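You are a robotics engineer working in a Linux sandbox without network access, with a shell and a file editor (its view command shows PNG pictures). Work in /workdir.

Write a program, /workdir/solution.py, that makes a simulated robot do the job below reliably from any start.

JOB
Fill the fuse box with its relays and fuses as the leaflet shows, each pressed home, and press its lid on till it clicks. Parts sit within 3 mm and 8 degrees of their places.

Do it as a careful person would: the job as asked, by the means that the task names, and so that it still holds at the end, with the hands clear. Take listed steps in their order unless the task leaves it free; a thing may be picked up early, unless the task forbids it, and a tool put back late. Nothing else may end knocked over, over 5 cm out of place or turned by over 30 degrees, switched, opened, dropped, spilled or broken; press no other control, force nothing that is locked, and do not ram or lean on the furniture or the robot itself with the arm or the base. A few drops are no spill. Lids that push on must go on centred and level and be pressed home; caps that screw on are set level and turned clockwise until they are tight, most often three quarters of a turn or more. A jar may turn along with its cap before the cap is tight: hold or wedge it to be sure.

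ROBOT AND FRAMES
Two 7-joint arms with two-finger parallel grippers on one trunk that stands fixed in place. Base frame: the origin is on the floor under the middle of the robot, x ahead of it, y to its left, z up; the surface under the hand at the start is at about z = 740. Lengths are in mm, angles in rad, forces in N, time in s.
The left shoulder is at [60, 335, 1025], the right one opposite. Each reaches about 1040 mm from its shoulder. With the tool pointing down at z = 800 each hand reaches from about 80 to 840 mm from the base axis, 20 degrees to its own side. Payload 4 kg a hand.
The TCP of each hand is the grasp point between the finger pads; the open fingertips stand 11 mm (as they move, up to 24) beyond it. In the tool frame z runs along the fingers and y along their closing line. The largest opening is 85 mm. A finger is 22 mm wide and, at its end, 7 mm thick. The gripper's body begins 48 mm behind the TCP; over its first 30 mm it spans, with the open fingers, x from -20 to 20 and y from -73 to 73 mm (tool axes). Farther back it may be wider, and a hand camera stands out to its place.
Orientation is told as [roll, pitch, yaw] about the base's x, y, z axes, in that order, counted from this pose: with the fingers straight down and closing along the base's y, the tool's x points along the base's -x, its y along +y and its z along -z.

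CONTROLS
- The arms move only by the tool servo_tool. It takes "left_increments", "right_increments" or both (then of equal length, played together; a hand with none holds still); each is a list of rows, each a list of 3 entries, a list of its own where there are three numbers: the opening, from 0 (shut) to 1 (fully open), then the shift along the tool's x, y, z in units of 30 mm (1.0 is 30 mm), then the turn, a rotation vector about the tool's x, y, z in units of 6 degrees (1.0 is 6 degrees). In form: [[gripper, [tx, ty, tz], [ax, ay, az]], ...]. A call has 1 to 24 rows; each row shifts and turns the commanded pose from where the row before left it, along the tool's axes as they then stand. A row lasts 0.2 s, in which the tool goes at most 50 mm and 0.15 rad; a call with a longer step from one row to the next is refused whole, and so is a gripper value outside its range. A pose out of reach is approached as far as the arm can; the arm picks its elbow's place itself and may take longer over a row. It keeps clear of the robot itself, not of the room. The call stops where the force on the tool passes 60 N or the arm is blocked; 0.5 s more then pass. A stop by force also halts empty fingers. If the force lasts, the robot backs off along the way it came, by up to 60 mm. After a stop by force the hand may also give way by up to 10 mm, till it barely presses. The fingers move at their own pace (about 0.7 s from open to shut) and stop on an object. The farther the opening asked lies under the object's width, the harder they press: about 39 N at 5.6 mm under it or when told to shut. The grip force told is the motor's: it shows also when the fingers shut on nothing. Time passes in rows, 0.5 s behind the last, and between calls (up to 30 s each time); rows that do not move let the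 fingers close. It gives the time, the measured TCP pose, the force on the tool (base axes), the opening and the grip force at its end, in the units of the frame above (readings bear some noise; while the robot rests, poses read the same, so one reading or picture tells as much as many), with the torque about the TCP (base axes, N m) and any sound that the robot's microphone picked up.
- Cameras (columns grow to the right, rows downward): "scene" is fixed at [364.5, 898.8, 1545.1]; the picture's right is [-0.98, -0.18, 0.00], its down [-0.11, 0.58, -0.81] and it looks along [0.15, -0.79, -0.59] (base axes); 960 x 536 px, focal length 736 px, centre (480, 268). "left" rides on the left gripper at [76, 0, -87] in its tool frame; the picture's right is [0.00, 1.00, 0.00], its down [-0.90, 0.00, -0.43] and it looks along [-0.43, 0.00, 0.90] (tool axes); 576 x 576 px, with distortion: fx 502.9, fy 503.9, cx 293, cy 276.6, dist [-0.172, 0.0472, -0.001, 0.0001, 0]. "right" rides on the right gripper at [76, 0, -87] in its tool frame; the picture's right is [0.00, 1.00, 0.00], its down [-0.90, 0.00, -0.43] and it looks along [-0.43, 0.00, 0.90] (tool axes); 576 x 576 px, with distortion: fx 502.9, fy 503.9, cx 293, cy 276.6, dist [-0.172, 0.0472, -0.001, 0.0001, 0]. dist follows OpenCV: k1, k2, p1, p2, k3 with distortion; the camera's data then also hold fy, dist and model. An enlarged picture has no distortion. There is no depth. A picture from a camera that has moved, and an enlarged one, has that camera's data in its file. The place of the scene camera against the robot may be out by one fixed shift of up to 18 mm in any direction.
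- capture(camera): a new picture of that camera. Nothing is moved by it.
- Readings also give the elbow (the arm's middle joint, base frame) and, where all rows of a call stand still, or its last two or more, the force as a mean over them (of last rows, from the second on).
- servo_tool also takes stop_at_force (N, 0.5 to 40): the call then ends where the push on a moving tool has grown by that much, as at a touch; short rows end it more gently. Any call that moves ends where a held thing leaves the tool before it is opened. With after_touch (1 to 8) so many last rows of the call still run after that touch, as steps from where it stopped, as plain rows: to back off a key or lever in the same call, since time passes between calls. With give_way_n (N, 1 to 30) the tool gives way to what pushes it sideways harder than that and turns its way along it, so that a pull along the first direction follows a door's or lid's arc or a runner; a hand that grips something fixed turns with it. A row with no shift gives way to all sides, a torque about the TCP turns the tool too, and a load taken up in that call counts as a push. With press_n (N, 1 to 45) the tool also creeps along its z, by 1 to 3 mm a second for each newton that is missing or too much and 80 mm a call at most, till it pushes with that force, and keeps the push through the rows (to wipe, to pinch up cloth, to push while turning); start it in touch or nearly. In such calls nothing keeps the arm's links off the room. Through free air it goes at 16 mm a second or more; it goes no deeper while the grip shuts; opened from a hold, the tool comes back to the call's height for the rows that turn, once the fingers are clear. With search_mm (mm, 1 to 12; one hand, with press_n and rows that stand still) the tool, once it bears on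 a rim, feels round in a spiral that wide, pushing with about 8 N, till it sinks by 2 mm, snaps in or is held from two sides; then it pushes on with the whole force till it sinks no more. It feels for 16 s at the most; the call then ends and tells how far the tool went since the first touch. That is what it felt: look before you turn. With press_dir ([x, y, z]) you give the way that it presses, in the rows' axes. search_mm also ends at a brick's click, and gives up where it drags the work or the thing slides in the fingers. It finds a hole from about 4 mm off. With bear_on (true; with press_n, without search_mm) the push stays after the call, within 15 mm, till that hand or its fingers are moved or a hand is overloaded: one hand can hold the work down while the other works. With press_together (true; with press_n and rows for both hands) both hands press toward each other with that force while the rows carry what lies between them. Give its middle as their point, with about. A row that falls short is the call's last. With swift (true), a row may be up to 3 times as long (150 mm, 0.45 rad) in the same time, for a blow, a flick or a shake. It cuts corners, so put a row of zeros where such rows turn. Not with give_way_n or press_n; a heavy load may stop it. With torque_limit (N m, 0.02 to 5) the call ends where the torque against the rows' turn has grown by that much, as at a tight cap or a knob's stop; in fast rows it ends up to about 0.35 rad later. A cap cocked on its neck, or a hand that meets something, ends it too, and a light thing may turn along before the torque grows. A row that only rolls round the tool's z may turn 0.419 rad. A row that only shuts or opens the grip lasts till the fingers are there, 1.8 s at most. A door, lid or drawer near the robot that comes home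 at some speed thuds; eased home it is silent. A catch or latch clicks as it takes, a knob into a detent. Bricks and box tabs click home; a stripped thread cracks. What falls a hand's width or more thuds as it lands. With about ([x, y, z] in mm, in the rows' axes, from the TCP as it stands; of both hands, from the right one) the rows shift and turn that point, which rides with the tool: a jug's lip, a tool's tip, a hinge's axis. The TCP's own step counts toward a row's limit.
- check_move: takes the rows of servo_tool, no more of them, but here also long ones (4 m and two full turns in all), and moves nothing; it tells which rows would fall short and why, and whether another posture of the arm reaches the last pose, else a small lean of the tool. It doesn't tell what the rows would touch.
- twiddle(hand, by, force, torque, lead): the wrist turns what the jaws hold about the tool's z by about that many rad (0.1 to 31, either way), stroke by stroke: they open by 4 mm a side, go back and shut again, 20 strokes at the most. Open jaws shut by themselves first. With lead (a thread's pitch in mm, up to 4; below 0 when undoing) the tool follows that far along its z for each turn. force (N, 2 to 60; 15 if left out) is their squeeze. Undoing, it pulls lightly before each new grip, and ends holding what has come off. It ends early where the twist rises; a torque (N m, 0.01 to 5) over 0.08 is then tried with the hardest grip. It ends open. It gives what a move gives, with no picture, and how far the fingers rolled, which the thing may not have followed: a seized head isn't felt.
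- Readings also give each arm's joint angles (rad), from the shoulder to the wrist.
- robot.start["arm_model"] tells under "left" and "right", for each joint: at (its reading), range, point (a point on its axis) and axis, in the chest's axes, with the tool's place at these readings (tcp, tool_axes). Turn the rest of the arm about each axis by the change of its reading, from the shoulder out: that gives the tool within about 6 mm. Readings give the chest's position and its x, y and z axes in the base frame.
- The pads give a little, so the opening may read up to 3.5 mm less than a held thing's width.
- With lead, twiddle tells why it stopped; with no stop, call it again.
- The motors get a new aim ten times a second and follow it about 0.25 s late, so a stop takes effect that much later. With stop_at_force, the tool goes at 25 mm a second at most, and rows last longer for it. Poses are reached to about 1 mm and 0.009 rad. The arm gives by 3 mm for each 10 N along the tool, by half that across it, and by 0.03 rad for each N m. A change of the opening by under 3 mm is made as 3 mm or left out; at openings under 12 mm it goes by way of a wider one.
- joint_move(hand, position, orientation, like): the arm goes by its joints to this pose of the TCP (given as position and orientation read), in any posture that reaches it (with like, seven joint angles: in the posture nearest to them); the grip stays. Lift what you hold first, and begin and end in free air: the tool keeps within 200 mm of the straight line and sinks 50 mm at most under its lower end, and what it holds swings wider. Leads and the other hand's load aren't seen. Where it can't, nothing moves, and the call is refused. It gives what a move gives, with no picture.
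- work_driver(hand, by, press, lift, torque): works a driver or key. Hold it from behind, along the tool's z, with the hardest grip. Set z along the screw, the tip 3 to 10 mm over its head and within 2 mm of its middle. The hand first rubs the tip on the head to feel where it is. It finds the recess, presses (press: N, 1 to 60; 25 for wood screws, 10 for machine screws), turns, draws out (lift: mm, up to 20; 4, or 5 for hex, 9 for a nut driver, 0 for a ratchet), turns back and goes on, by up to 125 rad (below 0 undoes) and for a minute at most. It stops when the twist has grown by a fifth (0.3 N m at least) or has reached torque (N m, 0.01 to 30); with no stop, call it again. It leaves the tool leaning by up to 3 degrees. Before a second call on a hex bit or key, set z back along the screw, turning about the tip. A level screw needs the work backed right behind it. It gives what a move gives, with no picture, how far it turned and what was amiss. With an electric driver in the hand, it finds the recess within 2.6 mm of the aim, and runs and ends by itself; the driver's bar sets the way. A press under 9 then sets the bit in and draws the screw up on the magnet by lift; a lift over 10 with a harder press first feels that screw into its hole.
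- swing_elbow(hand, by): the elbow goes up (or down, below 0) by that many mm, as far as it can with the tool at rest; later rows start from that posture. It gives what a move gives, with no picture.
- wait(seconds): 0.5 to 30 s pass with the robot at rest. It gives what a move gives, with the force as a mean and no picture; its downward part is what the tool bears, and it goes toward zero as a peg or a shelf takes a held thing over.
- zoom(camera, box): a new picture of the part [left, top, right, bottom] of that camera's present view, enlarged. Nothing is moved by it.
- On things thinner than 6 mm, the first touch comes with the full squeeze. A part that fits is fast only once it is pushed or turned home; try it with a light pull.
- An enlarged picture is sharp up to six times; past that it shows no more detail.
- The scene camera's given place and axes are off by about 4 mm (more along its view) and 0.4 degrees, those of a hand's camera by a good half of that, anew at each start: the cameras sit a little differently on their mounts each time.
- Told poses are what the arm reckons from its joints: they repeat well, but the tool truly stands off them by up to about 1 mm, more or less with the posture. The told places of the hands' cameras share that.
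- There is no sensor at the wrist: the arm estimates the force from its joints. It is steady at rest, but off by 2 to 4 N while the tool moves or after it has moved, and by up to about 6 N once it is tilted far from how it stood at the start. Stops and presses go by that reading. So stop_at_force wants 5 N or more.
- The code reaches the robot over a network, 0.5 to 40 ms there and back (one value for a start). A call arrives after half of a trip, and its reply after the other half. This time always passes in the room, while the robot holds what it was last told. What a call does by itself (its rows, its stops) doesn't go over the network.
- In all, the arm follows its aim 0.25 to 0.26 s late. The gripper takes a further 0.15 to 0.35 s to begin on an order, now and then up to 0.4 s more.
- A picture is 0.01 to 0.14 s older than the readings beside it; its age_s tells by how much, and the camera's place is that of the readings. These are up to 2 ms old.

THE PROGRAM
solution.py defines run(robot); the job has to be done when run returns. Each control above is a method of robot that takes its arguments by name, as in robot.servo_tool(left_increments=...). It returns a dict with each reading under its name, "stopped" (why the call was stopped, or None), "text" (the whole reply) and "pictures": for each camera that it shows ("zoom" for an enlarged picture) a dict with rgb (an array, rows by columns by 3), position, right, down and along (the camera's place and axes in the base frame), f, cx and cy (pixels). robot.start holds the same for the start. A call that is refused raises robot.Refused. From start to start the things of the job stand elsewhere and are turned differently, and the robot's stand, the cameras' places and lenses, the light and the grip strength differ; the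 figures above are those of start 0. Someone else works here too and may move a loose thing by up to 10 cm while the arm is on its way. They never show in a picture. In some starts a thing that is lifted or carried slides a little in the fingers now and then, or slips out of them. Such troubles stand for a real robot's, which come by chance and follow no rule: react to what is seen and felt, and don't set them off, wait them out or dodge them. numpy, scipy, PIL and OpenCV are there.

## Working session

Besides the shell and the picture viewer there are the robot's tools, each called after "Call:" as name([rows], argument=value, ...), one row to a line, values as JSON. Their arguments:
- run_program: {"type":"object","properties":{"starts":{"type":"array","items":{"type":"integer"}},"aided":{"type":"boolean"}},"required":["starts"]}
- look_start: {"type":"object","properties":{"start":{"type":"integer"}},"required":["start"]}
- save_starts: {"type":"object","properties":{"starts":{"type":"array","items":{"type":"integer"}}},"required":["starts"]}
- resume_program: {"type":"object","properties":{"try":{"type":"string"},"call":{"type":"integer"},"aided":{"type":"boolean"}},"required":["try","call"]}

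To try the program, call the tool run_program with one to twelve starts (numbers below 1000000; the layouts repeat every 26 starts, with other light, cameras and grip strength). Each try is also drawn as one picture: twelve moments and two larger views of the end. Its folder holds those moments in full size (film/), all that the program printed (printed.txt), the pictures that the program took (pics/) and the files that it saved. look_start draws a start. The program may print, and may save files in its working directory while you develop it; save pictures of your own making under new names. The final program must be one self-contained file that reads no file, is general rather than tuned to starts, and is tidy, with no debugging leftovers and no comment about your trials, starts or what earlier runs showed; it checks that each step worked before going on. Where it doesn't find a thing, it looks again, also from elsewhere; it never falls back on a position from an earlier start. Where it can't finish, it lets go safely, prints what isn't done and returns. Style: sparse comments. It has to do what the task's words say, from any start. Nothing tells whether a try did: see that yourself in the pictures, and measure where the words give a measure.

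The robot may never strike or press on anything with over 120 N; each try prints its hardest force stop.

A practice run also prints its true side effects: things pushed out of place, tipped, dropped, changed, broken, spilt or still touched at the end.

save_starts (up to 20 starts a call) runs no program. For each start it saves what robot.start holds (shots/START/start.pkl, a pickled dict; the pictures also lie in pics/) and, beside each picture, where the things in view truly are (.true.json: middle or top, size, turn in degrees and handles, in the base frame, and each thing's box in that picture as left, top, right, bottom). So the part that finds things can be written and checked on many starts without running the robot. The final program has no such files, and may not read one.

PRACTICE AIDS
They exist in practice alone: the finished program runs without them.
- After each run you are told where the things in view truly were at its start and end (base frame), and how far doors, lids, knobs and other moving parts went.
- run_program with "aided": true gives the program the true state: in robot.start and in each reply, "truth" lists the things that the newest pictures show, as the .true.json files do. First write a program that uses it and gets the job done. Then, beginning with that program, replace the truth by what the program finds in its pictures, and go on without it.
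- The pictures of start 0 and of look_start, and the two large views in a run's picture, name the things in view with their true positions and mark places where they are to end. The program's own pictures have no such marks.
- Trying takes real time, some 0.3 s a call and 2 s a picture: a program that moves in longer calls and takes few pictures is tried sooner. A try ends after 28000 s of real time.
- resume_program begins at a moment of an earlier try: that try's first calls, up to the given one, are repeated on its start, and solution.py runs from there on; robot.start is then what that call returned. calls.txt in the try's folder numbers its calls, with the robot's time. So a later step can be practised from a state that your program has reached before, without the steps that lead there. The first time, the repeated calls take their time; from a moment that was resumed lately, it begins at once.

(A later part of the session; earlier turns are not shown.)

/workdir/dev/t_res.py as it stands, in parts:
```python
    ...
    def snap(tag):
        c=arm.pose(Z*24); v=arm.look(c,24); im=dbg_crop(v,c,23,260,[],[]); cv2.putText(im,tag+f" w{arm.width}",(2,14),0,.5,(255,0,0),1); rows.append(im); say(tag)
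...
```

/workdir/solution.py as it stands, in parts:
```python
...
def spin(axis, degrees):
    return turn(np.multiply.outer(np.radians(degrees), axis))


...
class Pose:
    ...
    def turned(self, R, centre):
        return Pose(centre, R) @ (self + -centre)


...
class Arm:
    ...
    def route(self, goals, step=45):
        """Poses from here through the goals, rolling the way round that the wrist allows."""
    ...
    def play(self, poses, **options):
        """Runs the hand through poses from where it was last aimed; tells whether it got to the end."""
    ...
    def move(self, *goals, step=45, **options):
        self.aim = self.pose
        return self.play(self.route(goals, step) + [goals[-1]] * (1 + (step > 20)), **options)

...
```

```bash
cd /workdir; cat src/f_scene.py src/g_plan.py
```

```text
# ---------------------------------------------------------------- the scene

TABLE_X, TABLE_Y = (-370, 330), (-560, 540)
LID_EDGES = outline([LID.mark], LID.half[2], 2)
TABLE = block((-900, 900), (-900, 900), (TABLE_LEVEL - 200, TABLE_LEVEL))
WALLS = [block((-900, 900), (-900, -640), (-200, 900)), block((340, 900), (-900, 900), (-200, 900))]
LEAFLET = block((0, 30), (-210, 210), (0, 297))


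def slab(x, y, dx, dy, level):
    return block((x - dx / 2, x + dx / 2), (y - dy / 2, y + dy / 2), (level - 0.5, level))


class Relief:
    """The height of the kit on a grid in its frame, with all that stands up widened by a margin."""
    STEP, LOW, HIGH = 0.5, np.array([-120, -370]), np.array([130, 370])

    def __init__(self, kit, shapes, margin):
        self.kit = kit
        height = np.full(((self.HIGH - self.LOW) / self.STEP).astype(int), TABLE_LEVEL, np.float32)
        for shape in shapes:
            corners = shape.corners()
            (i0, j0), (i1, j1) = ((corners[[0, -1], :2] - self.LOW) / self.STEP + 0.5).astype(int)
            height[i0:i1, j0:j1] = corners[-1, 2]
        disc = cv2.getStructuringElement(cv2.MORPH_ELLIPSE, (2 * round(abs(margin) / self.STEP) + 1,) * 2)
        self.height = (cv2.dilate if margin > 0 else cv2.erode)(height, disc)

    def clearance(self, points):
        local = (points - self.kit.p) @ self.kit.R
        i, j = np.moveaxis(((local[..., :2] - self.LOW) / self.STEP).astype(int), -1, 0)
        return local[..., 2] - self.height.ravel()[np.ravel_multi_index((i, j), self.height.shape, mode="clip")]


class Scene:
    def __init__(self, kit):
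        self.kit, self.box = kit, kit
        self.leaflet, self.lid = None, Part(LID, "black")
        self.parts = [Part(kind, colour, (x, y)) for step in STEPS for kind, colour, x, y in step]
        self.rng = np.random.default_rng(0)
        ground = ([BOARD, *FITTINGS, *FUSE_BOX[::-1], HOLDER] + [slab(*pocket, BOARD_LEVEL) for pocket in POCKETS]
                  + [slab(*pocket, HOLDER_LEVEL - 9.5) for pocket in SMALL_POCKETS])
        self.floor, self.core, self.reach = Relief(kit, [BOARD], -1.5), Relief(kit, ground, -1.5), Relief(kit, ground, 4)

    def seats(self, part):
        """Where the part belongs; a fuse goes in either way round."""
        return [self.box @ Pose([*part.place, part.kind.half[2] - part.kind.sunk], spin(Z, degrees))
                for degrees in ((0,) if part.kind.mark else (0, 180))]

    def scenery(self, without=None):
        fixed = [(block(TABLE_X, TABLE_Y, (TABLE_LEVEL - 1, TABLE_LEVEL)), "table"), (BOARD, "board"),
                 (BOARD_LABEL, "plain"), (HOLDER, "shade"),
                 (slab(*HOLDER.pose.p[:2], *2 * HOLDER.half[:2], HOLDER_LEVEL + 0.05), "holder")]
        fixed += [(slab(*pocket, HOLDER_LEVEL + 0.1), "shade") for pocket in POCKETS + SMALL_POCKETS]
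        fixed += [(shape, "plain") for shape in FITTINGS]
        shapes = [(shape.at(self.kit), paint) for shape, paint in fixed] + [(shape.at(self.box), "black") for shape in FUSE_BOX]
        if self.leaflet:
            shapes.append((LEAFLET.at(self.leaflet), "any"))
        if self.lid.pose and without is not self.lid:
            shapes += [(shape, "black") for shape in self.lid.blocks()]
            shapes.append((slab(*LID.mark, LID.half[2] + 0.1).at(self.lid.pose), "yellow"))
        return shapes

    def read(self, views, without=None, hand=()):
        return [Reading(view, self.scenery(without) + [(shape, "shade") for shape in hand]) for view in views]

    def others(self, part):
        shapes = [b.grown(2 if other is self.lid else 0.4)
                  for other in self.parts + [self.lid] if other.pose and other is not part for b in other.blocks()]
        return shapes + [LEAFLET.at(self.leaflet).grown(5)] if self.leaflet else shapes

    def room(self, tools, shapes, margin=0.0, without=None):
        """How far a hand stays from everything at these poses, with the things widened by a margin."""
        fixed = [b.grown([margin, margin, 0]) for b in [TABLE, BOARD, HOLDER] + FUSE_BOX + FITTINGS + WALLS]
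        room = gap(fixed, shapes, self.kit.inverse() @ tools)
        if self.leaflet:
            room = np.minimum(room, gap([LEAFLET.grown(10 + margin)], shapes, self.leaflet.inverse() @ tools))
        for part in self.parts + [self.lid]:
            if part.pose and part is not without:
                near = np.linalg.norm(tools.p - part.pose.p, axis=1) < 170 + part.kind.radius
                if near.any():
                    blocks = [b.grown([margin, margin, 0] if part.seated else margin) for b in part.kind.blocks]
                    room[near] = np.minimum(room[near], gap(blocks, shapes, part.pose.inverse() @ tools[near]))
        return room

    def explore(self, views):
        self.balance(self.read(views[::3]))
        self.find_leaflet(self.read(views))
        for pose, match in self.candidates(views, self.lid):
            self.lid.pose, self.lid.match = pose, match
        self.locate(self.read(views))

    def balance(self, readings):
        """Sets each camera's colour cast by the table."""
        for arm in {reading.view.arm for reading in readings}:
            table = np.vstack([reading.table for reading in readings if reading.view.arm is arm]) + 0.01
            arm.cast = arm.cast * (np.median(table / table[:, 1:2], 0) / PAINTS["table"][0]).astype(np.float32)

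    def find_leaflet(self, readings):
        x, y = np.arange(100, 340, 2), np.arange(-440, 440, 2)
        points = self.kit(np.stack(np.meshgrid(x, y, TABLE_LEVEL + 1, indexing="ij"), -1)[:, :, 0])
        paper = self.votes(readings, points, lambda r: r.favour("holder"))
        foot = np.zeros((21, 231), np.float32)
        foot[:10], foot[10:, :10], foot[10:, -10:], foot[10:15, 10:-10] = -1, -1, -1, 2
        found = []
        for degrees in range(-20, 21):
            warp = cv2.getRotationMatrix2D((len(y) / 2, len(x) / 2), -degrees, 1)
            turned = cv2.warpAffine(paper.clip(0), warp, paper.shape[::-1])
            _, likeness, _, (j, i) = cv2.minMaxLoc(cv2.matchTemplate(turned, foot, cv2.TM_CCORR))
            j, i = cv2.invertAffineTransform(warp) @ [j + 115, i + 9.5, 1]
            found.append((likeness, self.kit @ Pose([x[0] + 2 * i, y[0] + 2 * j, TABLE_LEVEL], spin(Z, degrees) @ spin(Y, 30))))
        likeness, self.leaflet = max(found, key=lambda f: f[0])
        return likeness

    @staticmethod
    def votes(readings, points, image, sights=None):
        total, count = np.float32(-0.2), np.float32(1)
        for reading, pixels in zip(readings, sights or Scene.sights(readings, points)):
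            total, count = total + np.append(image(reading), 0).astype(np.float32)[pixels], count + (pixels >= 0)
        return total / count

    @staticmethod
    def sights(readings, points):
        """For each picture, the number of the pixel that shows each point, or -1."""
        def pixels_of(reading, points):
            view = reading.view
            pixels = np.ravel_multi_index(np.round(view.project(points).T[::-1]).astype(int), view.open.shape, mode="clip").T
            seen = view.open.ravel()[pixels] * reading.depth.ravel()[pixels] > np.linalg.norm(points - view.camera.p, axis=-1) - 4
            return np.where(seen, pixels, -1).astype(np.int32)
        return [np.array([pixels_of(reading, row) for row in points]) for reading in readings]

    def likely_places(self, readings, points, sights, part):
        """The spots where most pictures show a patch of the part's size and colour."""
        others = self.others(part)

        def patches(reading):
            blur = 0.2 * part.kind.radius * reading.view.scale(points.mean((0, 1, 2)))
            favour = np.minimum(reading.favour(part.colour), 1 - reading.view.cover(others))
            return cv2.GaussianBlur(favour, (0, 0), np.clip(blur, 1, 25))

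        votes = self.votes(readings, points, patches, sights)
        flat = votes.max(-1)
        peaks = np.argwhere((flat == ndimage.maximum_filter(flat, 2 * int(part.kind.radius / 5) + 1)) & (flat > -0.25))
        return [points[ij][votes[ij].argmax()] for ij in sorted(map(tuple, peaks), key=lambda ij: -flat[ij])]

    def grid(self, x, y):
        levels = [-41.5, -37, -33, -28, -23, -17.5, -12, -6, 3, 12]
        return self.kit(np.stack(np.meshgrid(np.arange(*x, 3), np.arange(*y, 3), levels, indexing="ij"), -1))

    def vacant(self, part, pose):
        return all(shape.distance(pose.p) > 1 for shape in self.others(part))

    def locate(self, readings):
        """Seeks all the parts, the bigger and the clearer ones first."""
        points, fits = self.grid((-290, 240), (-440, 480)), []
        sights = self.sights(readings, points)
        for kind, (extra, least) in itertools.product((CUBE, SLIM, LARGE, SMALL), ((1, 0.42), (7, 0.17))):
            wanted = [part for part in self.parts if part.kind is kind and not part.pose]
            for colour, part in {part.colour: part for part in wanted}.items():
                twins = [other for other in wanted if other.colour == colour]
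                for place in self.likely_places(readings, points, sights, part)[:len(twins) + extra]:
                    fits.append((*self.fit(readings, part, place), twins))
            for pose, match, twins in sorted(fits, key=lambda fit: -fit[1]):
                part = next((part for part in twins if not part.pose), None)
                if part and match > least and self.vacant(part, pose):
                    part.pose, part.match = pose, match
        DEBUG("found", [(str(p), p.pose and p.pose.p.round().tolist(), round(float(p.match), 2)) for p in self.parts + [self.lid]])

    def candidates(self, views, part, place=None, reach=135):
        """The poses that a part may have about a place, with their matches, the best first."""
        if len(views) < 2:
            return []
        readings = self.read(views, part)
        if part is self.lid:
            return self.fit_lid(readings)
        points = self.grid(*(self.kit.inverse()(place)[:2, None] + [-reach, reach]))
        spots = self.likely_places(readings, points, self.sights(readings, points), part)
        fits = sorted((self.fit(readings, part, spot) for spot in spots[:5]), key=lambda fit: -fit[1])
        DEBUG("    candidates", [(p and p.p.round().tolist(), round(float(m), 2)) for p, m in fits])
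        return [(pose, match) for pose, match in fits[:2] if match > 0.1 and self.vacant(part, pose)]

    def fit_lid(self, readings):
        """Finds the lid as a large dark patch, then fits its body and its label."""
        x, y = np.arange(-290, 280, 4), np.arange(-560, 520, 4)
        points = self.kit(np.stack(np.meshgrid(x, y, BOARD_LEVEL + 2 * LID.half[2], indexing="ij"), -1)[:, :, 0])
        others = self.others(self.lid) + [b.at(self.kit).grown(3) for b in FUSE_BOX]
        dark = self.votes(readings, points, lambda r: np.minimum(r.favour("black"), 1 - r.view.cover(others)))
        place = points[np.unravel_index(cv2.blur(dark, (30, 30)).argmax(), dark.shape)] - Z * LID.half[2]
        evidence = Evidence(readings, self.lid, place, 1.0, others)
        if evidence.count < 2:
            return []
        R = spin(Z, self.rng.uniform(0, 360, 3000))
        score = partial(evidence.score, trim=True, penalty=lambda p, R: 0.01 * (np.abs(p[:, 2] - place[2]) + angle(R[..., 2], Z)))
        p, R = evolve(score, place + self.rng.normal(0, [20, 20, 0], (len(R), 3)), R,
                      [(keep, 5 * s, 0.04 * s) for keep, s in ((30, 1), (20, 1), (10, 0.7), (6, 0.5), (3, 0.3), (1, 0.2))], self.rng)
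        pose = Pose(p[0], R[0])
        match = evidence.match(pose)
        return [(pose, match)] if match > 0.35 else []

    def unrest(self, kind, p, R):
        """A cost for poses that sink into the ground, float over it or stand askew."""
        points = p[:, None] + kind.hull @ R.transpose(0, 2, 1)
        gaps, floor = self.core.clearance(points), self.floor.clearance(points[:, 27:]).min(1)
        askew = np.degrees(np.arccos(np.abs(R[:, 2]).max(1).clip(0, 1)))
        return (0.04 * np.clip(-gaps[:, :27].min(1) - 1, 0, 4) + 0.003 * np.clip(-gaps[:, 27:].min(1) - 1, 0, 4)
                + 0.03 * np.clip(-floor - 1, 0, 4) + 0.02 * np.clip(self.reach.clearance(points).min(1) - 1.5, 0, 4)
                + 0.004 * np.clip(gaps.min(1) - 1, 0, 4) + 0.025 * askew / (askew + 8))

    def fit(self, readings, part, place):
        """The part's pose near a place, however it lies, and how well the pictures bear it out."""
        kind, rng = part.kind, self.rng
        evidence = Evidence(readings, part, place, 24 / kind.radius ** 0.9, self.others(part))
        if evidence.count < min(3, len(readings)):
            return None, 0
        penalty = partial(self.unrest, kind)
        flat = spin(Z, rng.uniform(0, 360, 500)) @ Rotation.create_group("O").as_matrix()[rng.integers(24, size=500)]
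        R = np.vstack([flat, Rotation.random(700, rng).as_matrix()])
        p = place + rng.normal(0, 0.1 * kind.radius, (len(R), 3))
        size = kind.radius / 12
        p, R = evolve(partial(evidence.score, trim=False, penalty=penalty), p, R,
                      [(keep, size * s, 0.13 * s) for keep, s in ((40, 1.5), (30, 1.3), (20, 1), (14, 0.8), (8, 0.6), (5, 0.5), (3, 0.4))], rng)
        R = np.vstack([r @ kind.likenesses for r in R[:2]])
        p = np.repeat(p[:2], len(kind.likenesses), 0)
        p, R = evolve(partial(evidence.score, trim=True, penalty=penalty), p, R,
                      [(keep, size * s, 0.1 * s) for keep, s in ((16, 0.6), (12, 0.5), (6, 0.4), (4, 0.3), (2, 0.2), (1, 0.15))], rng)
        pose = Pose(p[0], R[0])
        return pose, evidence.match(pose) - 2 * penalty(p[:1], R[:1])[0]

    def refine(self, readings, part, guess, penalty, loose=1.0, turns=None, drops=(0,), freedom=1):
        """Sharpens a pose by close pictures. Gives the pose, the match and the lead over other ways round."""
        kind = part.kind
        turns = kind.likenesses if turns is None else turns

        def alike(R, other):
            return (angle(R[..., 2], other[:, 2]) < 40) & ((angle(R[..., 0], other[:, 0]) < 40) | (not kind.mark))

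        def cost(p, R):
            return penalty(p, R) + min(part.lead, 0.06) * ~alike(R, guess.R)

        p, R = np.repeat(guess.p - np.outer(drops, Z), len(turns), 0), np.tile(guess.R @ turns, (len(drops), 1, 1))
        size = np.sqrt(kind.radius / 12)
        for sharpness, schedule in ((24, [(32, 1.2 * loose), (24, 0.8 * loose), (16, 0.6), (12, 0.5)]),
                                    (52, [(12, 0.4), (8, 0.3), (8, 0.2), (8, 0.12), (8, 0.08)])):
            evidence = Evidence(readings, part, p[0], sharpness / kind.radius ** 0.8, self.others(part))
            if not evidence.count:
                return guess, 0, 0
            score = partial(evidence.score, trim=True, penalty=cost, bar=0.4)
            p, R = evolve(score, p, R, [(keep, size * s, 0.1 * s / size) for keep, s in schedule], self.rng, freedom)
        marks, pose = score(p, R), Pose(p[0], R[0])
        return pose, evidence.match(pose), marks[0] - np.max(marks[~alike(R, pose.R)], initial=marks[0] - 0.1)

    def settle(self, readings, part, guess):
        """Likewise for a lying part, which is taken to lie flat unless the pictures speak against it."""
        penalty = partial(self.unrest, part.kind)
        pose, match, lead = self.refine(readings, part, guess, penalty, drops=(0, 3))
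        R = levelling(pose.R) @ pose.R
        flat = Pose(pose.p - Z * (self.core.clearance(pose.p) + (part.kind.hull @ R[2]).min()), R)
        flat, flat_match, _ = self.refine(readings, part, flat, penalty, 1, np.eye(3)[None], freedom=[1, 1, 0.15, 0, 0, 1])
        costs = penalty(np.array([pose.p, flat.p]), np.array([pose.R, flat.R]))
        DEBUG("      free", round(match, 2), "flat", round(flat_match, 2), costs, "askew", degrees_between(R, pose.R).round(), "dz", round(pose.p[2] - flat.p[2], 1))
        return (flat, flat_match, lead) if flat_match - 2 * costs[1] + 0.1 > match - 2 * costs[0] else (pose, match, lead)


# ---------------------------------------------------------------- holds and plans

HOVER = 45.0
NEVER = 1e3
DEPTHS = np.array([1.3, 2.1, 2.8, 3.6, 4.4, 5.5, 7, 8.2, 10, 12.5, 16, 20])


@dataclass(eq=False)
class Hold:
    """The tool's pose in a part's frame, the width between the pads and how big a patch they bite on."""
    tool: Pose
    width: float
    bite: np.ndarray

    def __getitem__(self, which):
        return Hold(self.tool[which], self.width, self.bite[which])

    def opening(self, spare):
        return max(self.width + 2 * spare, 12.5)

    def hand(self, spare):
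        """The room that the hand takes up while it closes from so far off."""
        pairs = zip(fingers(self.width), fingers(self.opening(spare)))
        return [block(*np.c_[c.min(0), c.max(0)]) for c in (np.vstack([a.corners(), b.corners()]) for a, b in pairs)] + HAND_BODY


def hold_of(kind, tools):
    """Holds from tool poses that all close along the same axis of the part."""
    shape = LID_HANDLE if kind is LID else kind.blocks[0]
    axis = np.abs(tools.R[0, :, 1]).argmax()
    flat = np.delete(np.arange(3), axis)
    face = np.zeros((25 * 25, 3))
    face[:, flat] = np.mgrid[-1:1:25j, -1:1:25j].reshape(2, -1).T * shape.half[flat]
    width, within_face = 2 * shape.half[axis], (shape.half - np.abs(face))[:, flat].min(1)

    def bite(tools):
        x, _, z = np.moveaxis((shape.pose(face) - tools.p[:, None]) @ tools.R, -1, 0)
        x, z = np.abs(x) - 6.5, z - tip_reach(width) + 4.5
        within_pad = 4.5 - np.hypot(x.clip(0), z.clip(0)) - np.maximum(x, z).clip(None, 0)
        return 2 * np.minimum(within_pad, within_face).max(1).clip(0.1)
    return Hold(tools, width, in_batches(bite, tools))


def settled(kind, tool):
    """The hold once the pads lie flat on the part."""
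    axis = np.eye(3)[np.abs(tool.R[:2, 1]).argmax()]
    tool = tool.turned(swing(tool.R[:, 1], axis * np.sign(axis @ tool.R[:, 1])), np.zeros(3))
    return hold_of(kind, (tool + -axis * (axis @ tool.p))[None])[0]


def holds_at(kind, axis, grips):
    """Holds from pairs of approach and place of the fingertips, each with the camera on either side."""
    shape = LID_HANDLE if kind is LID else kind.blocks[0]
    way, tip = np.array(grips * 2).transpose(1, 0, 2)
    R = frame(way, np.cross(np.eye(3)[axis], way) * np.repeat([[1], [-1]], len(grips), 0))
    return hold_of(kind, Pose(shape.pose(tip) - way * tip_reach(2 * shape.half[axis]), R))


@cache
def picking_holds(kind):
    half, result = LID_HANDLE.half if kind is LID else kind.half, []
    for axis in (0,) if kind is LID else (0, 1):
        grips = []
        for way in spin(np.eye(3)[axis], np.arange(0, 360, 15)) @ -Z:
            side = np.cross(np.eye(3)[axis], way)
            deep, wide = np.abs(way) @ half, np.abs(side) @ half
            depths = DEPTHS[DEPTHS < 2 * deep + 1]
            shifts = [0] + [s * (11 + wide - cover) for s in (-1, 1) for cover in (4, 5.5, 7, 9, 11, 14, 18) if cover < 11 + wide]
            grips += [(way, way * (depth - deep) + side * shift) for depth in depths for shift in shifts[:1 if kind is LID else None]]
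        holds = holds_at(kind, axis, grips)
        result.append(holds[holds.bite > 1])
    return result


@cache
def taking_holds(kind):
    """The few holds that a hand takes a part over with: by the head, or clear of the head from the side."""
    half, result = kind.half, []
    deep = min(0.8 * half[2], 10)
    for axis in (0, 1):
        side = np.eye(3)[1 - axis]
        grips = [(way, Z * (half[2] - depth)) for way in spin(np.eye(3)[axis], [0, -14, 14, -26, 26]) @ -Z
                 for depth in (deep, 0.78 * deep, 0.58 * deep)]
        grips += [(way, way * reach + Z * (half[2] - deep - 13)) for way in (side, -side)
                  for reach in (-min(2, 0.4 * half @ side), half @ side)]
        result.append(holds_at(kind, axis, grips))
    return result


def rough_holds(arm, part):
    """Grips on corners or pins, good enough to lift a part out of a tight spot."""
    sideways, found = unit(np.cross(part.pose.p - arm.shoulder, Z)), {}
    for lean, yaw in itertools.product((0, 12, 24, 36), range(0, 360, 10)):
        R = part.pose.R.T @ spin(sideways, lean) @ spin(Z, yaw) @ DOWN
        if effort(arm, part.pose @ Pose([0, 0, 0], R).back(35)) >= NEVER:
            continue
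        x, y, z = (part.kind.skin @ R).T
        shift, tip = (g.reshape(-1, 1) for g in np.meshgrid(np.arange(-12, 13, 2), z.min() + DEPTHS[DEPTHS < np.ptp(z) + 1]))
        inside = np.minimum(11 - np.abs(x - shift), tip - z)
        sides = np.array([-y, y])[:, None]
        ends, touching = (np.where(inside > margin, sides, -99).max(-1) for margin in (-2, 1))
        contact = (inside > 1) & (sides > touching[..., None] - 0.7)
        starts, stops = (np.array([np.where(contact, sense * u, -99).max(-1) for u in (x, z)]) for sense in (-1, 1))
        skew = np.linalg.norm(np.clip(-starts - stops[:, ::-1], 0, None).max(1), axis=0) / touching.sum(0).clip(1)
        bite = np.minimum(1.25 * np.where(contact, inside, 0).max(-1).min(0), 6)
        bite /= np.sqrt(1 + (skew / 0.25) ** 2 + ((ends - touching).sum(0) / 3) ** 2)
        for k in np.flatnonzero((bite > 1) & (touching.min(0) > 0)):
            width = 2 * np.ceil(ends[:, k].sum() / 2)
            place = [shift[k, 0], (ends[1, k] - ends[0, k]) / 2, tip[k, 0] - tip_reach(width)]
            found.setdefault(width, []).append((R @ place, R, bite[k]))
    return [Hold(Pose(p, R), width, np.array(bite)) for width, (p, R, bite) in ((w, zip(*rows)) for w, rows in found.items())]


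def crowding(room):
    return np.where(room < 0.7, NEVER, 0.35 * np.clip(3 - room, 0, None))


def effort(arm, tools):
    strain = arm.strain(tools.p, tools.R)
    return np.where(strain > 0.9, NEVER, 2 * strain ** 2)


def passing_cost(giving, taking):
    """Per pair of holds: the cost of both hands meeting on the part."""
    first, second = np.mgrid[:len(giving.bite), :len(taking.bite)].reshape(2, -1)
    relative = giving.tool[first].inverse() @ taking.tool[second]
    apart = np.degrees(np.arccos(relative.R[:, 2, 2].clip(-1, 1)))
    room = np.full(len(apart), -1.0)
    some = np.flatnonzero((apart > 55) & (apart < 140))
    room[some] = gap(giving.hand(3.5), taking.hand(3.5), relative[some])
    return (1 + crowding(room) + ((apart - 90) / 70) ** 2 + 6 / taking.bite[second] ** 2).reshape(len(giving.bite), -1)


@cache
def passing_table(kind):
    return np.block([[passing_cost(a, b) for b in taking_holds(kind)] for a in taking_holds(kind)])


@dataclass
class Pick:
    cost: float
    arm: Arm = None
    hold: Hold = None
    spare: float = 0.0
    rough: bool = False

    def __lt__(self, other):
        return self.cost < other.cost


class Planner:
    """Weighs the ways of getting a part from where it lies to its seat; a hand-over costs about 1."""
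    GRADES = ((5.5, 4, 0), (3.5, 2, 0.5), (2, 0.7, 2))
    DETOUR = 6.0

    def __init__(self, scene, arms, part):
        self.scene, self.arms, self.part = scene, arms, part
        self.takers = [] if part.kind is LID else taking_holds(part.kind)
        self.onward = {arm: np.concatenate([self.seating_cost(arm, holds) for holds in self.takers] + [[]]) for arm in arms}
        for _ in range(3 if self.takers else 0):
            for arm, other in (arms, arms[::-1]):
                self.onward[arm] = np.minimum(self.onward[arm], (passing_table(part.kind) + self.onward[other]).min(1))

    def other(self, arm):
        return self.arms[arm is self.arms[0]]

    def seating_cost(self, arm, holds):
        return np.min([self.cost_at(seat, arm, holds) for seat in self.scene.seats(self.part)], 0)

    def best_seat(self, arm, hold):
        return np.argmin([self.cost_at(seat, arm, hold[None])[0] for seat in self.scene.seats(self.part)])

    def cost_at(self, seat, arm, holds):
        kind, tools = self.part.kind, seat @ holds.tool
        tilt = angle(tools.R[..., 2], -Z)
        off_centre = np.abs((holds.tool.inverse() @ Pose(Z * kind.half[2])).p[:, 0])
        cost = (np.maximum(effort(arm, tools), effort(arm, tools + Z * HOVER)) + (tilt / 30) ** 2 + (off_centre / 7) ** 2
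                + 12 / holds.bite ** 2 + 1.5 * (kind in (LARGE, SMALL) and holds.width > 10) + NEVER * (tilt > 32))
        some = cost < NEVER
        if some.any():
            cost[some] += crowding(self.scene.room(tools[some], holds.hand(3), 0, self.part))
        return cost

    def passing_options(self, arm, holds):
        costs = np.hstack([passing_cost(holds, takers) for takers in self.takers] + [np.zeros((len(holds.bite), 0))])
        return costs + self.onward[self.other(arm)]

    def next_hold(self, arm, hold, extra=lambda tool: 0):
        """The cost of handing the part over, and the other hand's hold for it."""
        costs = self.passing_options(arm, hold[None])[0]
        takers = [holds[k] for holds in self.takers for k in range(len(holds.bite))]
        if not takers:
            return NEVER, None
        k = np.argmin(costs + [extra(take.tool) for take in takers])
        return costs[k], takers[k]

    def picking_cost(self, arm, holds, extra, limit):
        """The holds that cost less than the limit to pick the part up with, cheapest first, and their spare openings."""
        tools = self.part.pose @ holds.tool
        tilt = angle(tools.R[..., 2], -Z)
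        cost = (np.maximum(effort(arm, tools), effort(arm, tools + 30 * way_out(tools))) + 0.8 * (tilt / 45) ** 2
                + 9 / (holds.bite - 0.8 * (holds.width < 7)) ** 2 + NEVER * (tilt > 50) + extra(arm, tools))
        some = cost < limit
        holds, tools, grades = holds[some], tools[some], []
        for spare, margin, price in self.GRADES:
            room = np.min([self.scene.room(tools + rise * way_out(tools), holds.hand(spare), margin, self.part) for rise in (0, 12)], 0)
            grades.append(np.where(room < -0.8, NEVER, price + 0.3 * np.clip(1.2 - room, 0, None) ** 2))
        cost = cost[some] + np.min(grades, 0)
        order = np.argsort(cost)[:np.sum(cost < limit)]
        return holds[order], cost[order], np.array(self.GRADES)[np.argmin(grades, 0)[order], 0]

    def pick(self, extra=lambda arm, tools: 0, detour=DETOUR):
        best = Pick(NEVER)
        for arm, holds in itertools.product(self.arms, picking_holds(self.part.kind)):
            holds, cost, spare = self.picking_cost(arm, holds, extra, best.cost)
            for first in range(0, len(cost), 100):
                if cost[first] < best.cost:
                    rows = np.s_[first:first + 100]
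                    total = cost[rows] + np.minimum(self.seating_cost(arm, holds[rows]),
                                                    self.passing_options(arm, holds[rows]).min(1, initial=detour))
                    k = first + total.argmin()
                    best = min(best, Pick(total.min(), arm, holds[k], spare[k]))
        for arm in self.arms if best.cost > detour + 2 and self.takers else ():
            for holds in rough_holds(arm, self.part):
                holds, cost, spare = self.picking_cost(arm, holds, extra, best.cost - detour - 1)
                if len(cost):
                    best = Pick(cost[0] + detour + 1, arm, holds[0], spare[0], True)
        return best


def way_out(tools):
    """Upward, as nearly as the pads allow."""
    closing = tools.R[..., 1]
    return unit(Z - closing * closing[..., 2:])
```

```bash
cd /workdir; cat dev/t_res.py; echo ------; cat /tmp/t1.py; echo -----; cat runs/030_start28/debug.txt | head -40
```

```text
def run(robot):
    global OUT; OUT=open('debug.txt','w')
    st0=pickle.load(open('/workdir/shots/2/start.pkl','rb'))
    robot.start=dict(robot.start); robot.start.setdefault('arm_model',st0['arm_model'])
    job=Job(robot); s=pickle.load(open('/workdir/runs/028_start28/snaps.pkl','rb'))[-1]
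    kit,P=Pose(*s['kit']),Pose(*s['pose']); arm=job.rig.right; rows=[]
    if P.R[2,2]<0: P=P@Pose([0,0,0],spin(X,180))
    R=min([frame(-Z,k*P.R[:,1-AXIS]) for k in(1,-1)],key=lambda R:degrees_between(R,arm.pose.R))
    def snap(tag):
        c=arm.pose(Z*24); v=arm.look(c,24); im=dbg_crop(v,c,23,260,[],[]); cv2.putText(im,tag+f" w{arm.width}",(2,14),0,.5,(255,0,0),1); rows.append(im); say(tag)
    def say(tag):
        DEBUG('   T',tag,'w',arm.width,'g',arm.read('grip_force'),'at',arm.pose.p-final.p,'F',arm.read('ft_force'),'M',arm.read('torque'),(job.rig.state['stopped'] or '')[:70])
    final=Pose(P.p+Z*(6.15-BITE),R).back(tip_reach(2*SMALL.half[AXIS])); foot=P.p-Z*6.15
    arm.opening=2*SMALL.half[AXIS]+11; arm.move(final+Z*25); arm.move(final,step=4,stop_at_force=8); arm.grip(SHUT); snap('shut')
    test(arm,final,foot,snap,say,kit)
    rows+=[rows[0]*0]*(-len(rows)%6)
    cv2.imwrite('stuck.jpg',np.vstack([np.hstack(rows[i:i+6]) for i in range(0,len(rows),6)])[...,::-1])
------
BITE,AXIS,SHUT=9,0,0
def test(arm,final,foot,snap,say,kit):
    way=final.R[:,1]*np.sign(final.R[0,1])
    for a in range(2,21,2):
        arm.play([final+way*a]*2); snap(f'x{a}') if a%4==0 else say(f'x{a}')
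        if not arm.holds: return
    arm.move(arm.pose+Z*15,step=3,stop_at_force=25); snap('up')
-----
   T shut w 18.8 g 30.5 at [ 0.67 -0.39  0.59] F [-2.0, 1.9, 0.7] M [-1.83, -2.03, -0.01] 
   T x2 w 18.8 g 30.0 at [1.07 0.11 0.29] F [-9.6, 2.5, 3.9] M [-0.73, -0.65, 0.13] 
   T x4 w 19.1 g 31.7 at [ 1.57  0.21 -0.01] F [-4.4, -3.3, 1.4] M [-1.58, 0.1, 0.26] 
   T x6 w 19.1 g 30.9 at [ 1.77  1.11 -1.41] F [-10.2, 1.1, -2.4] M [-1.09, -1.45, 0.07] 
   T x8 w 19.1 g 32.5 at [ 2.97  0.71 -1.81] F [-12.7, -6.5, 12.8] M [-1.28, -0.98, 0.05] 
   T x10 w 19.1 g 32.9 at [ 3.47  1.21 -2.01] F [-7.6, -6.1, -4.4] M [-1.39, -0.36, 0.19] 
   T x12 w 19.1 g 31.7 at [ 4.57  2.01 -1.91] F [-14.0, -5.9, 0.9] M [2.0, 0.7, 0.04] 
   T x14 w 19.1 g 32.1 at [ 5.37  2.61 -2.11] F [-10.7, -8.9, -0.8] M [0.67, 2.83, 0.04] 
   T x16 w 19.1 g 29.7 at [ 7.07  2.51 -2.71] F [-18.1, -4.9, -3.2] M [0.25, -3.19, -0.03] 
   T x18 w 19.1 g 30.0 at [ 8.27  4.11 -2.31] F [-12.6, -7.4, 3.6] M [-1.12, -0.49, 0.21] 
   T x20 w 19.1 g 31.3 at [10.97  3.01 -2.51] F [-14.0, -5.4, -1.2] M [1.36, 0.96, 0.14] 
   T up w 19.1 g 33.2 at [13.37  1.11  2.09] F [-4.9, 4.6, 7.3] M [-1.48, 0.22, 0.32] stopped in row 4 (right hand): the force on the tool changed by as muc
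```

```bash
cd /workdir; cat > /tmp/t1.py <<'E'
BITE,AXIS,SHUT=10,1,0
def test(arm,final,foot,snap,say,kit):
    for a in (8,16,25,35,45,30,15,0,-15,-30,-45):
        arm.play(arm.route([(final+Z*3).turned(spin(Z,a),foot)],3)[-1:]*2 if 0 else [(final+Z*3).turned(spin(Z,b),foot) for b in np.linspace(getattr(arm,'tw',0),a,4)[1:]]); arm.tw=a; snap(f'tw{a}')
        if not arm.holds: return
    arm.move(arm.pose+Z*15,step=3,stop_at_force=35); snap('up')
E
cat /tmp/sol_027.py dev/t_res.py /tmp/t1.py > solution.py
```

```text
(no output)
```

Call:
resume_program(try="runs/028_start28", call=59)

```text
start 28: the program ran to its end; ended at 155 s after 26 calls; force stops 0; side effects: fb small6 is still touched; picture: runs/031_start28/film.png
truly, at the start (base frame, mm): black cube relay middle [739.0, -122.0, 754.0], turned 39.0 degrees; green cube relay middle [705.0, 192.0, 762.0], turned 7.0 degrees; black cube relay middle [746.0, -9.0, 754.0], turned -169.0 degrees; grey cube relay middle [711.0, 93.0, 762.0], turned -8.0 degrees; blue slim relay middle [697.0, -6.0, 756.0], turned 29.0 degrees; brown slim relay middle [631.0, -17.0, 756.0], turned -176.0 degrees; large orange fuse middle [518.0, -14.0, 752.0], turned 140.0 degrees; large red fuse middle [468.0, 265.0, 744.0], turned 99.0 degrees; large green fuse middle [502.0, 75.0, 752.0], turned 107.0 degrees; small red fuse middle [482.0, -34.0, 743.0], turned -57.0 degrees; small blue fuse middle [459.0, 210.0, 743.0], turned -33.0 degrees; small yellow fuse middle [457.0, 154.0, 743.0], turned -107.0 degrees; small white fuse middle [481.0, 115.0, 743.0], turned 129.0 degrees; small red fuse middle [471.0, 29.0, 743.0], turned -2.0 degrees; small purple fuse middle [588.0, 19.0, 768.0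], turned -77.0 degrees; small blue fuse middle [504.0, 163.0, 751.0], turned -166.0 degrees
truly, at the end (base frame, mm): black cube relay middle [741.0, -123.0, 754.0], turned -139.0 degrees; black cube relay middle [746.0, -9.0, 754.0], turned -169.0 degrees; blue slim relay middle [701.0, -6.0, 756.0], turned 28.0 degrees; brown slim relay middle [634.0, -17.0, 756.0], turned -176.0 degrees; large orange fuse middle [522.0, -13.0, 752.0], turned 140.0 degrees; large red fuse middle [468.0, 265.0, 744.0], turned 99.0 degrees; large green fuse middle [506.0, 75.0, 752.0], turned 107.0 degrees; small red fuse middle [482.0, -34.0, 743.0], turned -57.0 degrees; small blue fuse middle [459.0, 210.0, 743.0], turned -33.0 degrees; small yellow fuse middle [457.0, 154.0, 743.0], turned -107.0 degrees; small white fuse middle [481.0, 115.0, 743.0], turned 129.0 degrees; small red fuse middle [471.0, 29.0, 743.0], turned -2.0 degrees; small purple fuse middle [597.0, 21.0, 768.0], turned -75.0 degrees; small blue fuse middle [508.0, 164.0, 751.0], turned -165.0 degrees; fuse box lid middle [622.0, -395.0, 775.0], turned 16.0 degrees; blue kit board middle [608.0, -139.0, 752.0], turned -90.0 degrees
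```

```bash
cd /workdir; cat runs/031_start28/debug.txt
```

```text
   T shut w 5.3 g 24.1 at [ 0.37 -0.09 -2.28] F [-1.1, -1.0, -1.8] M [0.18, -0.39, -0.04] 
   T tw8 w 6.9 g 29.8 at [0.07 0.01 0.22] F [4.5, -6.7, -2.8] M [-1.52, -0.64, -0.47] 
   T tw16 w 8.9 g 30.3 at [-0.83 -1.29  0.62] F [-0.6, -3.6, -1.2] M [-0.59, -0.01, -0.53] 
   T tw25 w 9.9 g 30.9 at [-2.33 -3.09 -0.28] F [-7.0, -4.5, -1.4] M [-0.38, -0.01, -0.38] 
   T tw35 w 10.9 g 31.1 at [-3.63 -5.49 -1.28] F [-8.5, -9.7, 0.7] M [-0.22, 0.41, -0.35] 
   T tw45 w 9.9 g 30.5 at [-4.53 -8.09 -1.48] F [-12.4, -15.0, -2.2] M [0.34, 0.47, -0.21] 
   T tw30 w 8.2 g 31.3 at [-5.03 -6.29 -1.28] F [-12.0, -14.0, -1.1] M [-0.2, 0.38, -0.3] 
   T tw15 w 6.9 g 31.0 at [-3.03 -3.19 -0.38] F [-8.1, -2.8, -1.4] M [-1.21, 0.15, -0.36] 
   T tw0 w 5.3 g 30.8 at [-0.43 -0.89  0.72] F [-2.6, -0.4, -2.3] M [-1.28, -0.36, 0.39] 
   T tw-15 w 7.9 g 30.8 at [-3.23  0.71  0.52] F [-8.3, 2.7, -2.7] M [1.09, 0.8, 0.39] 
   T tw-30 w 6.3 g 31.9 at [-8.43  1.81 -0.68] F [-11.7, -5.4, -2.3] M [0.72, 0.46, 0.15] 
   T tw-45 w 0.0 g 24.9 at [-6.73 10.41  7.92] F [-1.3, 0.9, -1.5] M [-0.05, -0.29, 0.02] stopped in row 3 (right hand): the held thing left the tool; the comma
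```

View /workdir/runs/031_start28/stuck.jpg

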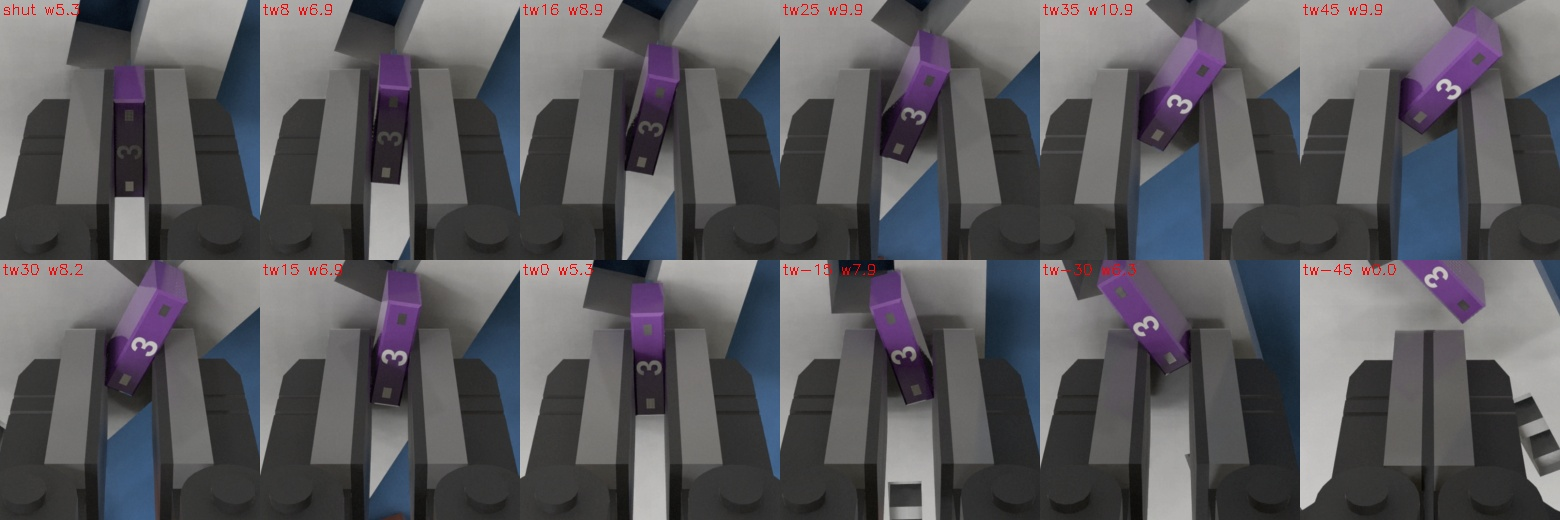

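```bash
cd /workdir; cat > /tmp/t1.py <<'E'
BITE,AXIS,SHUT=11,0,0
def test(arm,final,foot,snap,say,kit):
    for a in (3,6,8,10,12,14,16,18,20,23):
        arm.play([final+Z*a]*(12 if a<12 else 24)); snap(f'up{a}')
        if not arm.holds: return
E
cat /tmp/sol_027.py dev/t_res.py /tmp/t1.py > solution.py
```

```text
(no output)
```

Call:
resume_program(try="runs/028_start28", call=59)

```text
start 28: the program ran to its end; ended at 152 s after 10 calls; force stops 0; side effects: none; picture: runs/032_start28/film.png
truly, at the start (base frame, mm): black cube relay middle [739.0, -122.0, 754.0], turned 39.0 degrees; green cube relay middle [705.0, 192.0, 762.0], turned 7.0 degrees; black cube relay middle [746.0, -9.0, 754.0], turned -169.0 degrees; grey cube relay middle [711.0, 93.0, 762.0], turned -8.0 degrees; blue slim relay middle [697.0, -6.0, 756.0], turned 29.0 degrees; brown slim relay middle [631.0, -17.0, 756.0], turned -176.0 degrees; large orange fuse middle [518.0, -14.0, 752.0], turned 140.0 degrees; large red fuse middle [468.0, 265.0, 744.0], turned 99.0 degrees; large green fuse middle [502.0, 75.0, 752.0], turned 107.0 degrees; small red fuse middle [482.0, -34.0, 743.0], turned -57.0 degrees; small blue fuse middle [459.0, 210.0, 743.0], turned -33.0 degrees; small yellow fuse middle [457.0, 154.0, 743.0], turned -107.0 degrees; small white fuse middle [481.0, 115.0, 743.0], turned 129.0 degrees; small red fuse middle [471.0, 29.0, 743.0], turned -2.0 degrees; small purple fuse middle [588.0, 19.0, 768.0], turned -77.0 degrees; small blue fuse middle [504.0, 163.0, 751.0], turned -166.0 degrees
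truly, at the end (base frame, mm): black cube relay middle [739.0, -122.0, 754.0], turned 39.0 degrees; black cube relay middle [746.0, -9.0, 754.0], turned -169.0 degrees; grey cube relay middle [705.0, 94.0, 762.0], turned -8.0 degrees; blue slim relay middle [692.0, -5.0, 756.0], turned 29.0 degrees; brown slim relay middle [626.0, -17.0, 756.0], turned -175.0 degrees; large orange fuse middle [514.0, -15.0, 752.0], turned 141.0 degrees; large red fuse middle [468.0, 265.0, 744.0], turned 99.0 degrees; large green fuse middle [497.0, 73.0, 752.0], turned 108.0 degrees; small blue fuse middle [459.0, 210.0, 743.0], turned -33.0 degrees; small yellow fuse middle [457.0, 154.0, 743.0], turned -107.0 degrees; small white fuse middle [476.0, 115.0, 743.0], turned 133.0 degrees; small red fuse middle [471.0, 29.0, 743.0], turned -2.0 degrees; small purple fuse middle [586.0, 20.0, 768.0], turned -74.0 degrees; small blue fuse middle [498.0, 162.0, 751.0], turned 27.0 degrees; fuse box lid middle [619.0, -394.0, 775.0], turned 17.0 degrees; blue kit board middle [601.0, -139.0, 752.0], turned -90.0 degrees
```

```bash
cd /workdir; cat runs/032_start28/debug.txt
```

```text
   T shut w 19.1 g 33.0 at [ 0.87 -0.29  0.79] F [6.1, 0.6, -1.2] M [-0.74, -1.77, 0.02] 
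   T up3 w 19.1 g 32.9 at [-0.63 -1.69  3.19] F [-5.5, 5.3, 4.6] M [-1.43, 1.85, 0.26] 
   T up6 w 19.1 g 31.4 at [-0.93 -0.29  6.59] F [1.7, -3.2, -13.6] M [3.6, 1.07, 0.17] 
   T up8 w 0.0 g 22.1 at [-0.43  1.31 10.69] F [1.0, 1.6, -1.6] M [-0.19, 0.04, 0.12] stopped in row 8 (right hand): the held thing left the tool; the comma
```

View /workdir/runs/032_start28/stuck.jpg

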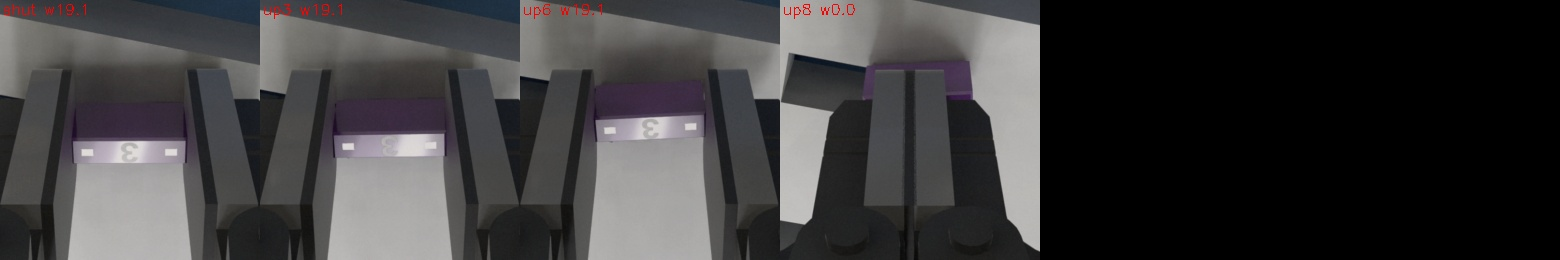

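```bash
cd /workdir; cat > /tmp/t1.py <<'E'
BITE,AXIS,SHUT=11,1,0
def test(arm,final,foot,snap,say,kit):
    way=-kit.R[:,1]
    for a in range(3,37,3):
        arm.play([final+way*(a-1.5)]*4+[final+way*a]*4); snap(f'y{a}')
        if not arm.holds: return
    arm.move(arm.pose+Z*15,step=3,stop_at_force=35); snap('up')
E
cat /tmp/sol_027.py dev/t_res.py /tmp/t1.py > solution.py
```

```text
(no output)
```

Call:
resume_program(try="runs/028_start28", call=59)

```text
start 28: the program ran to its end; ended at 170 s after 30 calls; force stops 0; side effects: none; picture: runs/033_start28/film.png
truly, at the start (base frame, mm): black cube relay middle [739.0, -122.0, 754.0], turned 39.0 degrees; green cube relay middle [705.0, 192.0, 762.0], turned 7.0 degrees; black cube relay middle [746.0, -9.0, 754.0], turned -169.0 degrees; grey cube relay middle [711.0, 93.0, 762.0], turned -8.0 degrees; blue slim relay middle [697.0, -6.0, 756.0], turned 29.0 degrees; brown slim relay middle [631.0, -17.0, 756.0], turned -176.0 degrees; large orange fuse middle [518.0, -14.0, 752.0], turned 140.0 degrees; large red fuse middle [468.0, 265.0, 744.0], turned 99.0 degrees; large green fuse middle [502.0, 75.0, 752.0], turned 107.0 degrees; small red fuse middle [482.0, -34.0, 743.0], turned -57.0 degrees; small blue fuse middle [459.0, 210.0, 743.0], turned -33.0 degrees; small yellow fuse middle [457.0, 154.0, 743.0], turned -107.0 degrees; small white fuse middle [481.0, 115.0, 743.0], turned 129.0 degrees; small red fuse middle [471.0, 29.0, 743.0], turned -2.0 degrees; small purple fuse middle [588.0, 19.0, 768.0], turned -77.0 degrees; small blue fuse middle [504.0, 163.0, 751.0], turned -166.0 degrees
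truly, at the end (base frame, mm): black cube relay middle [745.0, -123.0, 754.0], turned 52.0 degrees; blue slim relay middle [705.0, -34.0, 756.0], turned 28.0 degrees; brown slim relay middle [638.0, -44.0, 756.0], turned -176.0 degrees; large orange fuse middle [525.0, -41.0, 752.0], turned 140.0 degrees; large red fuse middle [468.0, 265.0, 744.0], turned 99.0 degrees; large green fuse middle [510.0, 47.0, 752.0], turned 107.0 degrees; small red fuse middle [482.0, -34.0, 743.0], turned -57.0 degrees; small blue fuse middle [459.0, 210.0, 743.0], turned -33.0 degrees; small yellow fuse middle [457.0, 154.0, 743.0], turned -107.0 degrees; small white fuse middle [481.0, 115.0, 743.0], turned 129.0 degrees; small red fuse middle [471.0, 29.0, 743.0], turned -2.0 degrees; small purple fuse middle [598.0, -8.0, 768.0], turned -76.0 degrees; small blue fuse middle [513.0, 135.0, 751.0], turned -167.0 degrees; fuse box lid middle [624.0, -421.0, 775.0], turned 16.0 degrees; blue kit board middle [611.0, -167.0, 752.0], turned -90.0 degrees; open fuse box middle [611.0, -167.0, 766.0], turned -90.0 degrees
```

```bash
cd /workdir; cat runs/033_start28/debug.txt
```

```text
   T shut w 5.3 g 30.6 at [ 0.17 -0.39 -0.88] F [-2.1, -0.2, 0.8] M [-1.49, -0.6, 0.02] 
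   T y3 w 5.3 g 30.8 at [-0.93 -0.89 -0.58] F [2.4, 1.4, -4.0] M [1.45, 0.85, 0.51] 
   T y6 w 5.3 g 30.9 at [-1.53 -1.99 -0.88] F [1.2, 2.4, -4.1] M [-0.92, -0.63, 0.27] 
   T y9 w 5.0 g 28.1 at [-2.03 -4.49 -0.68] F [-1.8, 8.3, -0.4] M [-1.32, -0.83, 0.43] 
   T y12 w 5.3 g 29.9 at [-1.83 -7.79 -0.88] F [-2.1, 7.8, -4.8] M [1.02, 0.5, 0.54] 
   T y15 w 5.3 g 31.3 at [-1.93 -9.89 -0.88] F [-2.9, 12.5, -2.1] M [-1.73, -0.57, 0.24] 
   T y18 w 5.3 g 30.0 at [ -2.83 -11.59  -0.48] F [-0.8, 7.2, -6.1] M [1.37, 0.43, 0.41] 
   T y21 w 5.3 g 29.9 at [ -2.83 -14.59   0.02] F [-4.4, 11.3, -1.0] M [-0.89, -0.31, 0.26] 
   T y24 w 5.3 g 30.7 at [ -2.73 -16.79  -0.38] F [-4.1, 13.6, -3.2] M [0.03, -0.02, 0.47] 
   T y27 w 5.3 g 27.6 at [ -3.03 -19.79   0.52] F [-1.9, 6.2, -3.0] M [1.78, 0.65, 0.37] 
   T y30 w 5.3 g 28.9 at [ -3.03 -22.69  -0.08] F [-4.0, 10.4, -2.5] M [0.96, 0.04, 0.2] 
   T y33 w 5.3 g 30.9 at [ -2.73 -25.59  -0.18] F [-3.6, 11.5, -2.0] M [-0.67, -0.29, 0.18] 
   T y36 w 5.3 g 31.9 at [ -2.63 -28.39   0.32] F [-5.0, 13.6, -3.6] M [0.83, 0.22, 0.25] 
   T up w 0.0 g 25.3 at [  0.37 -35.59  16.62] F [-0.5, 1.0, -2.7] M [-0.1, -0.1, 0.01] stopped in row 7 (right hand): the held thing left the tool; the comma
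```

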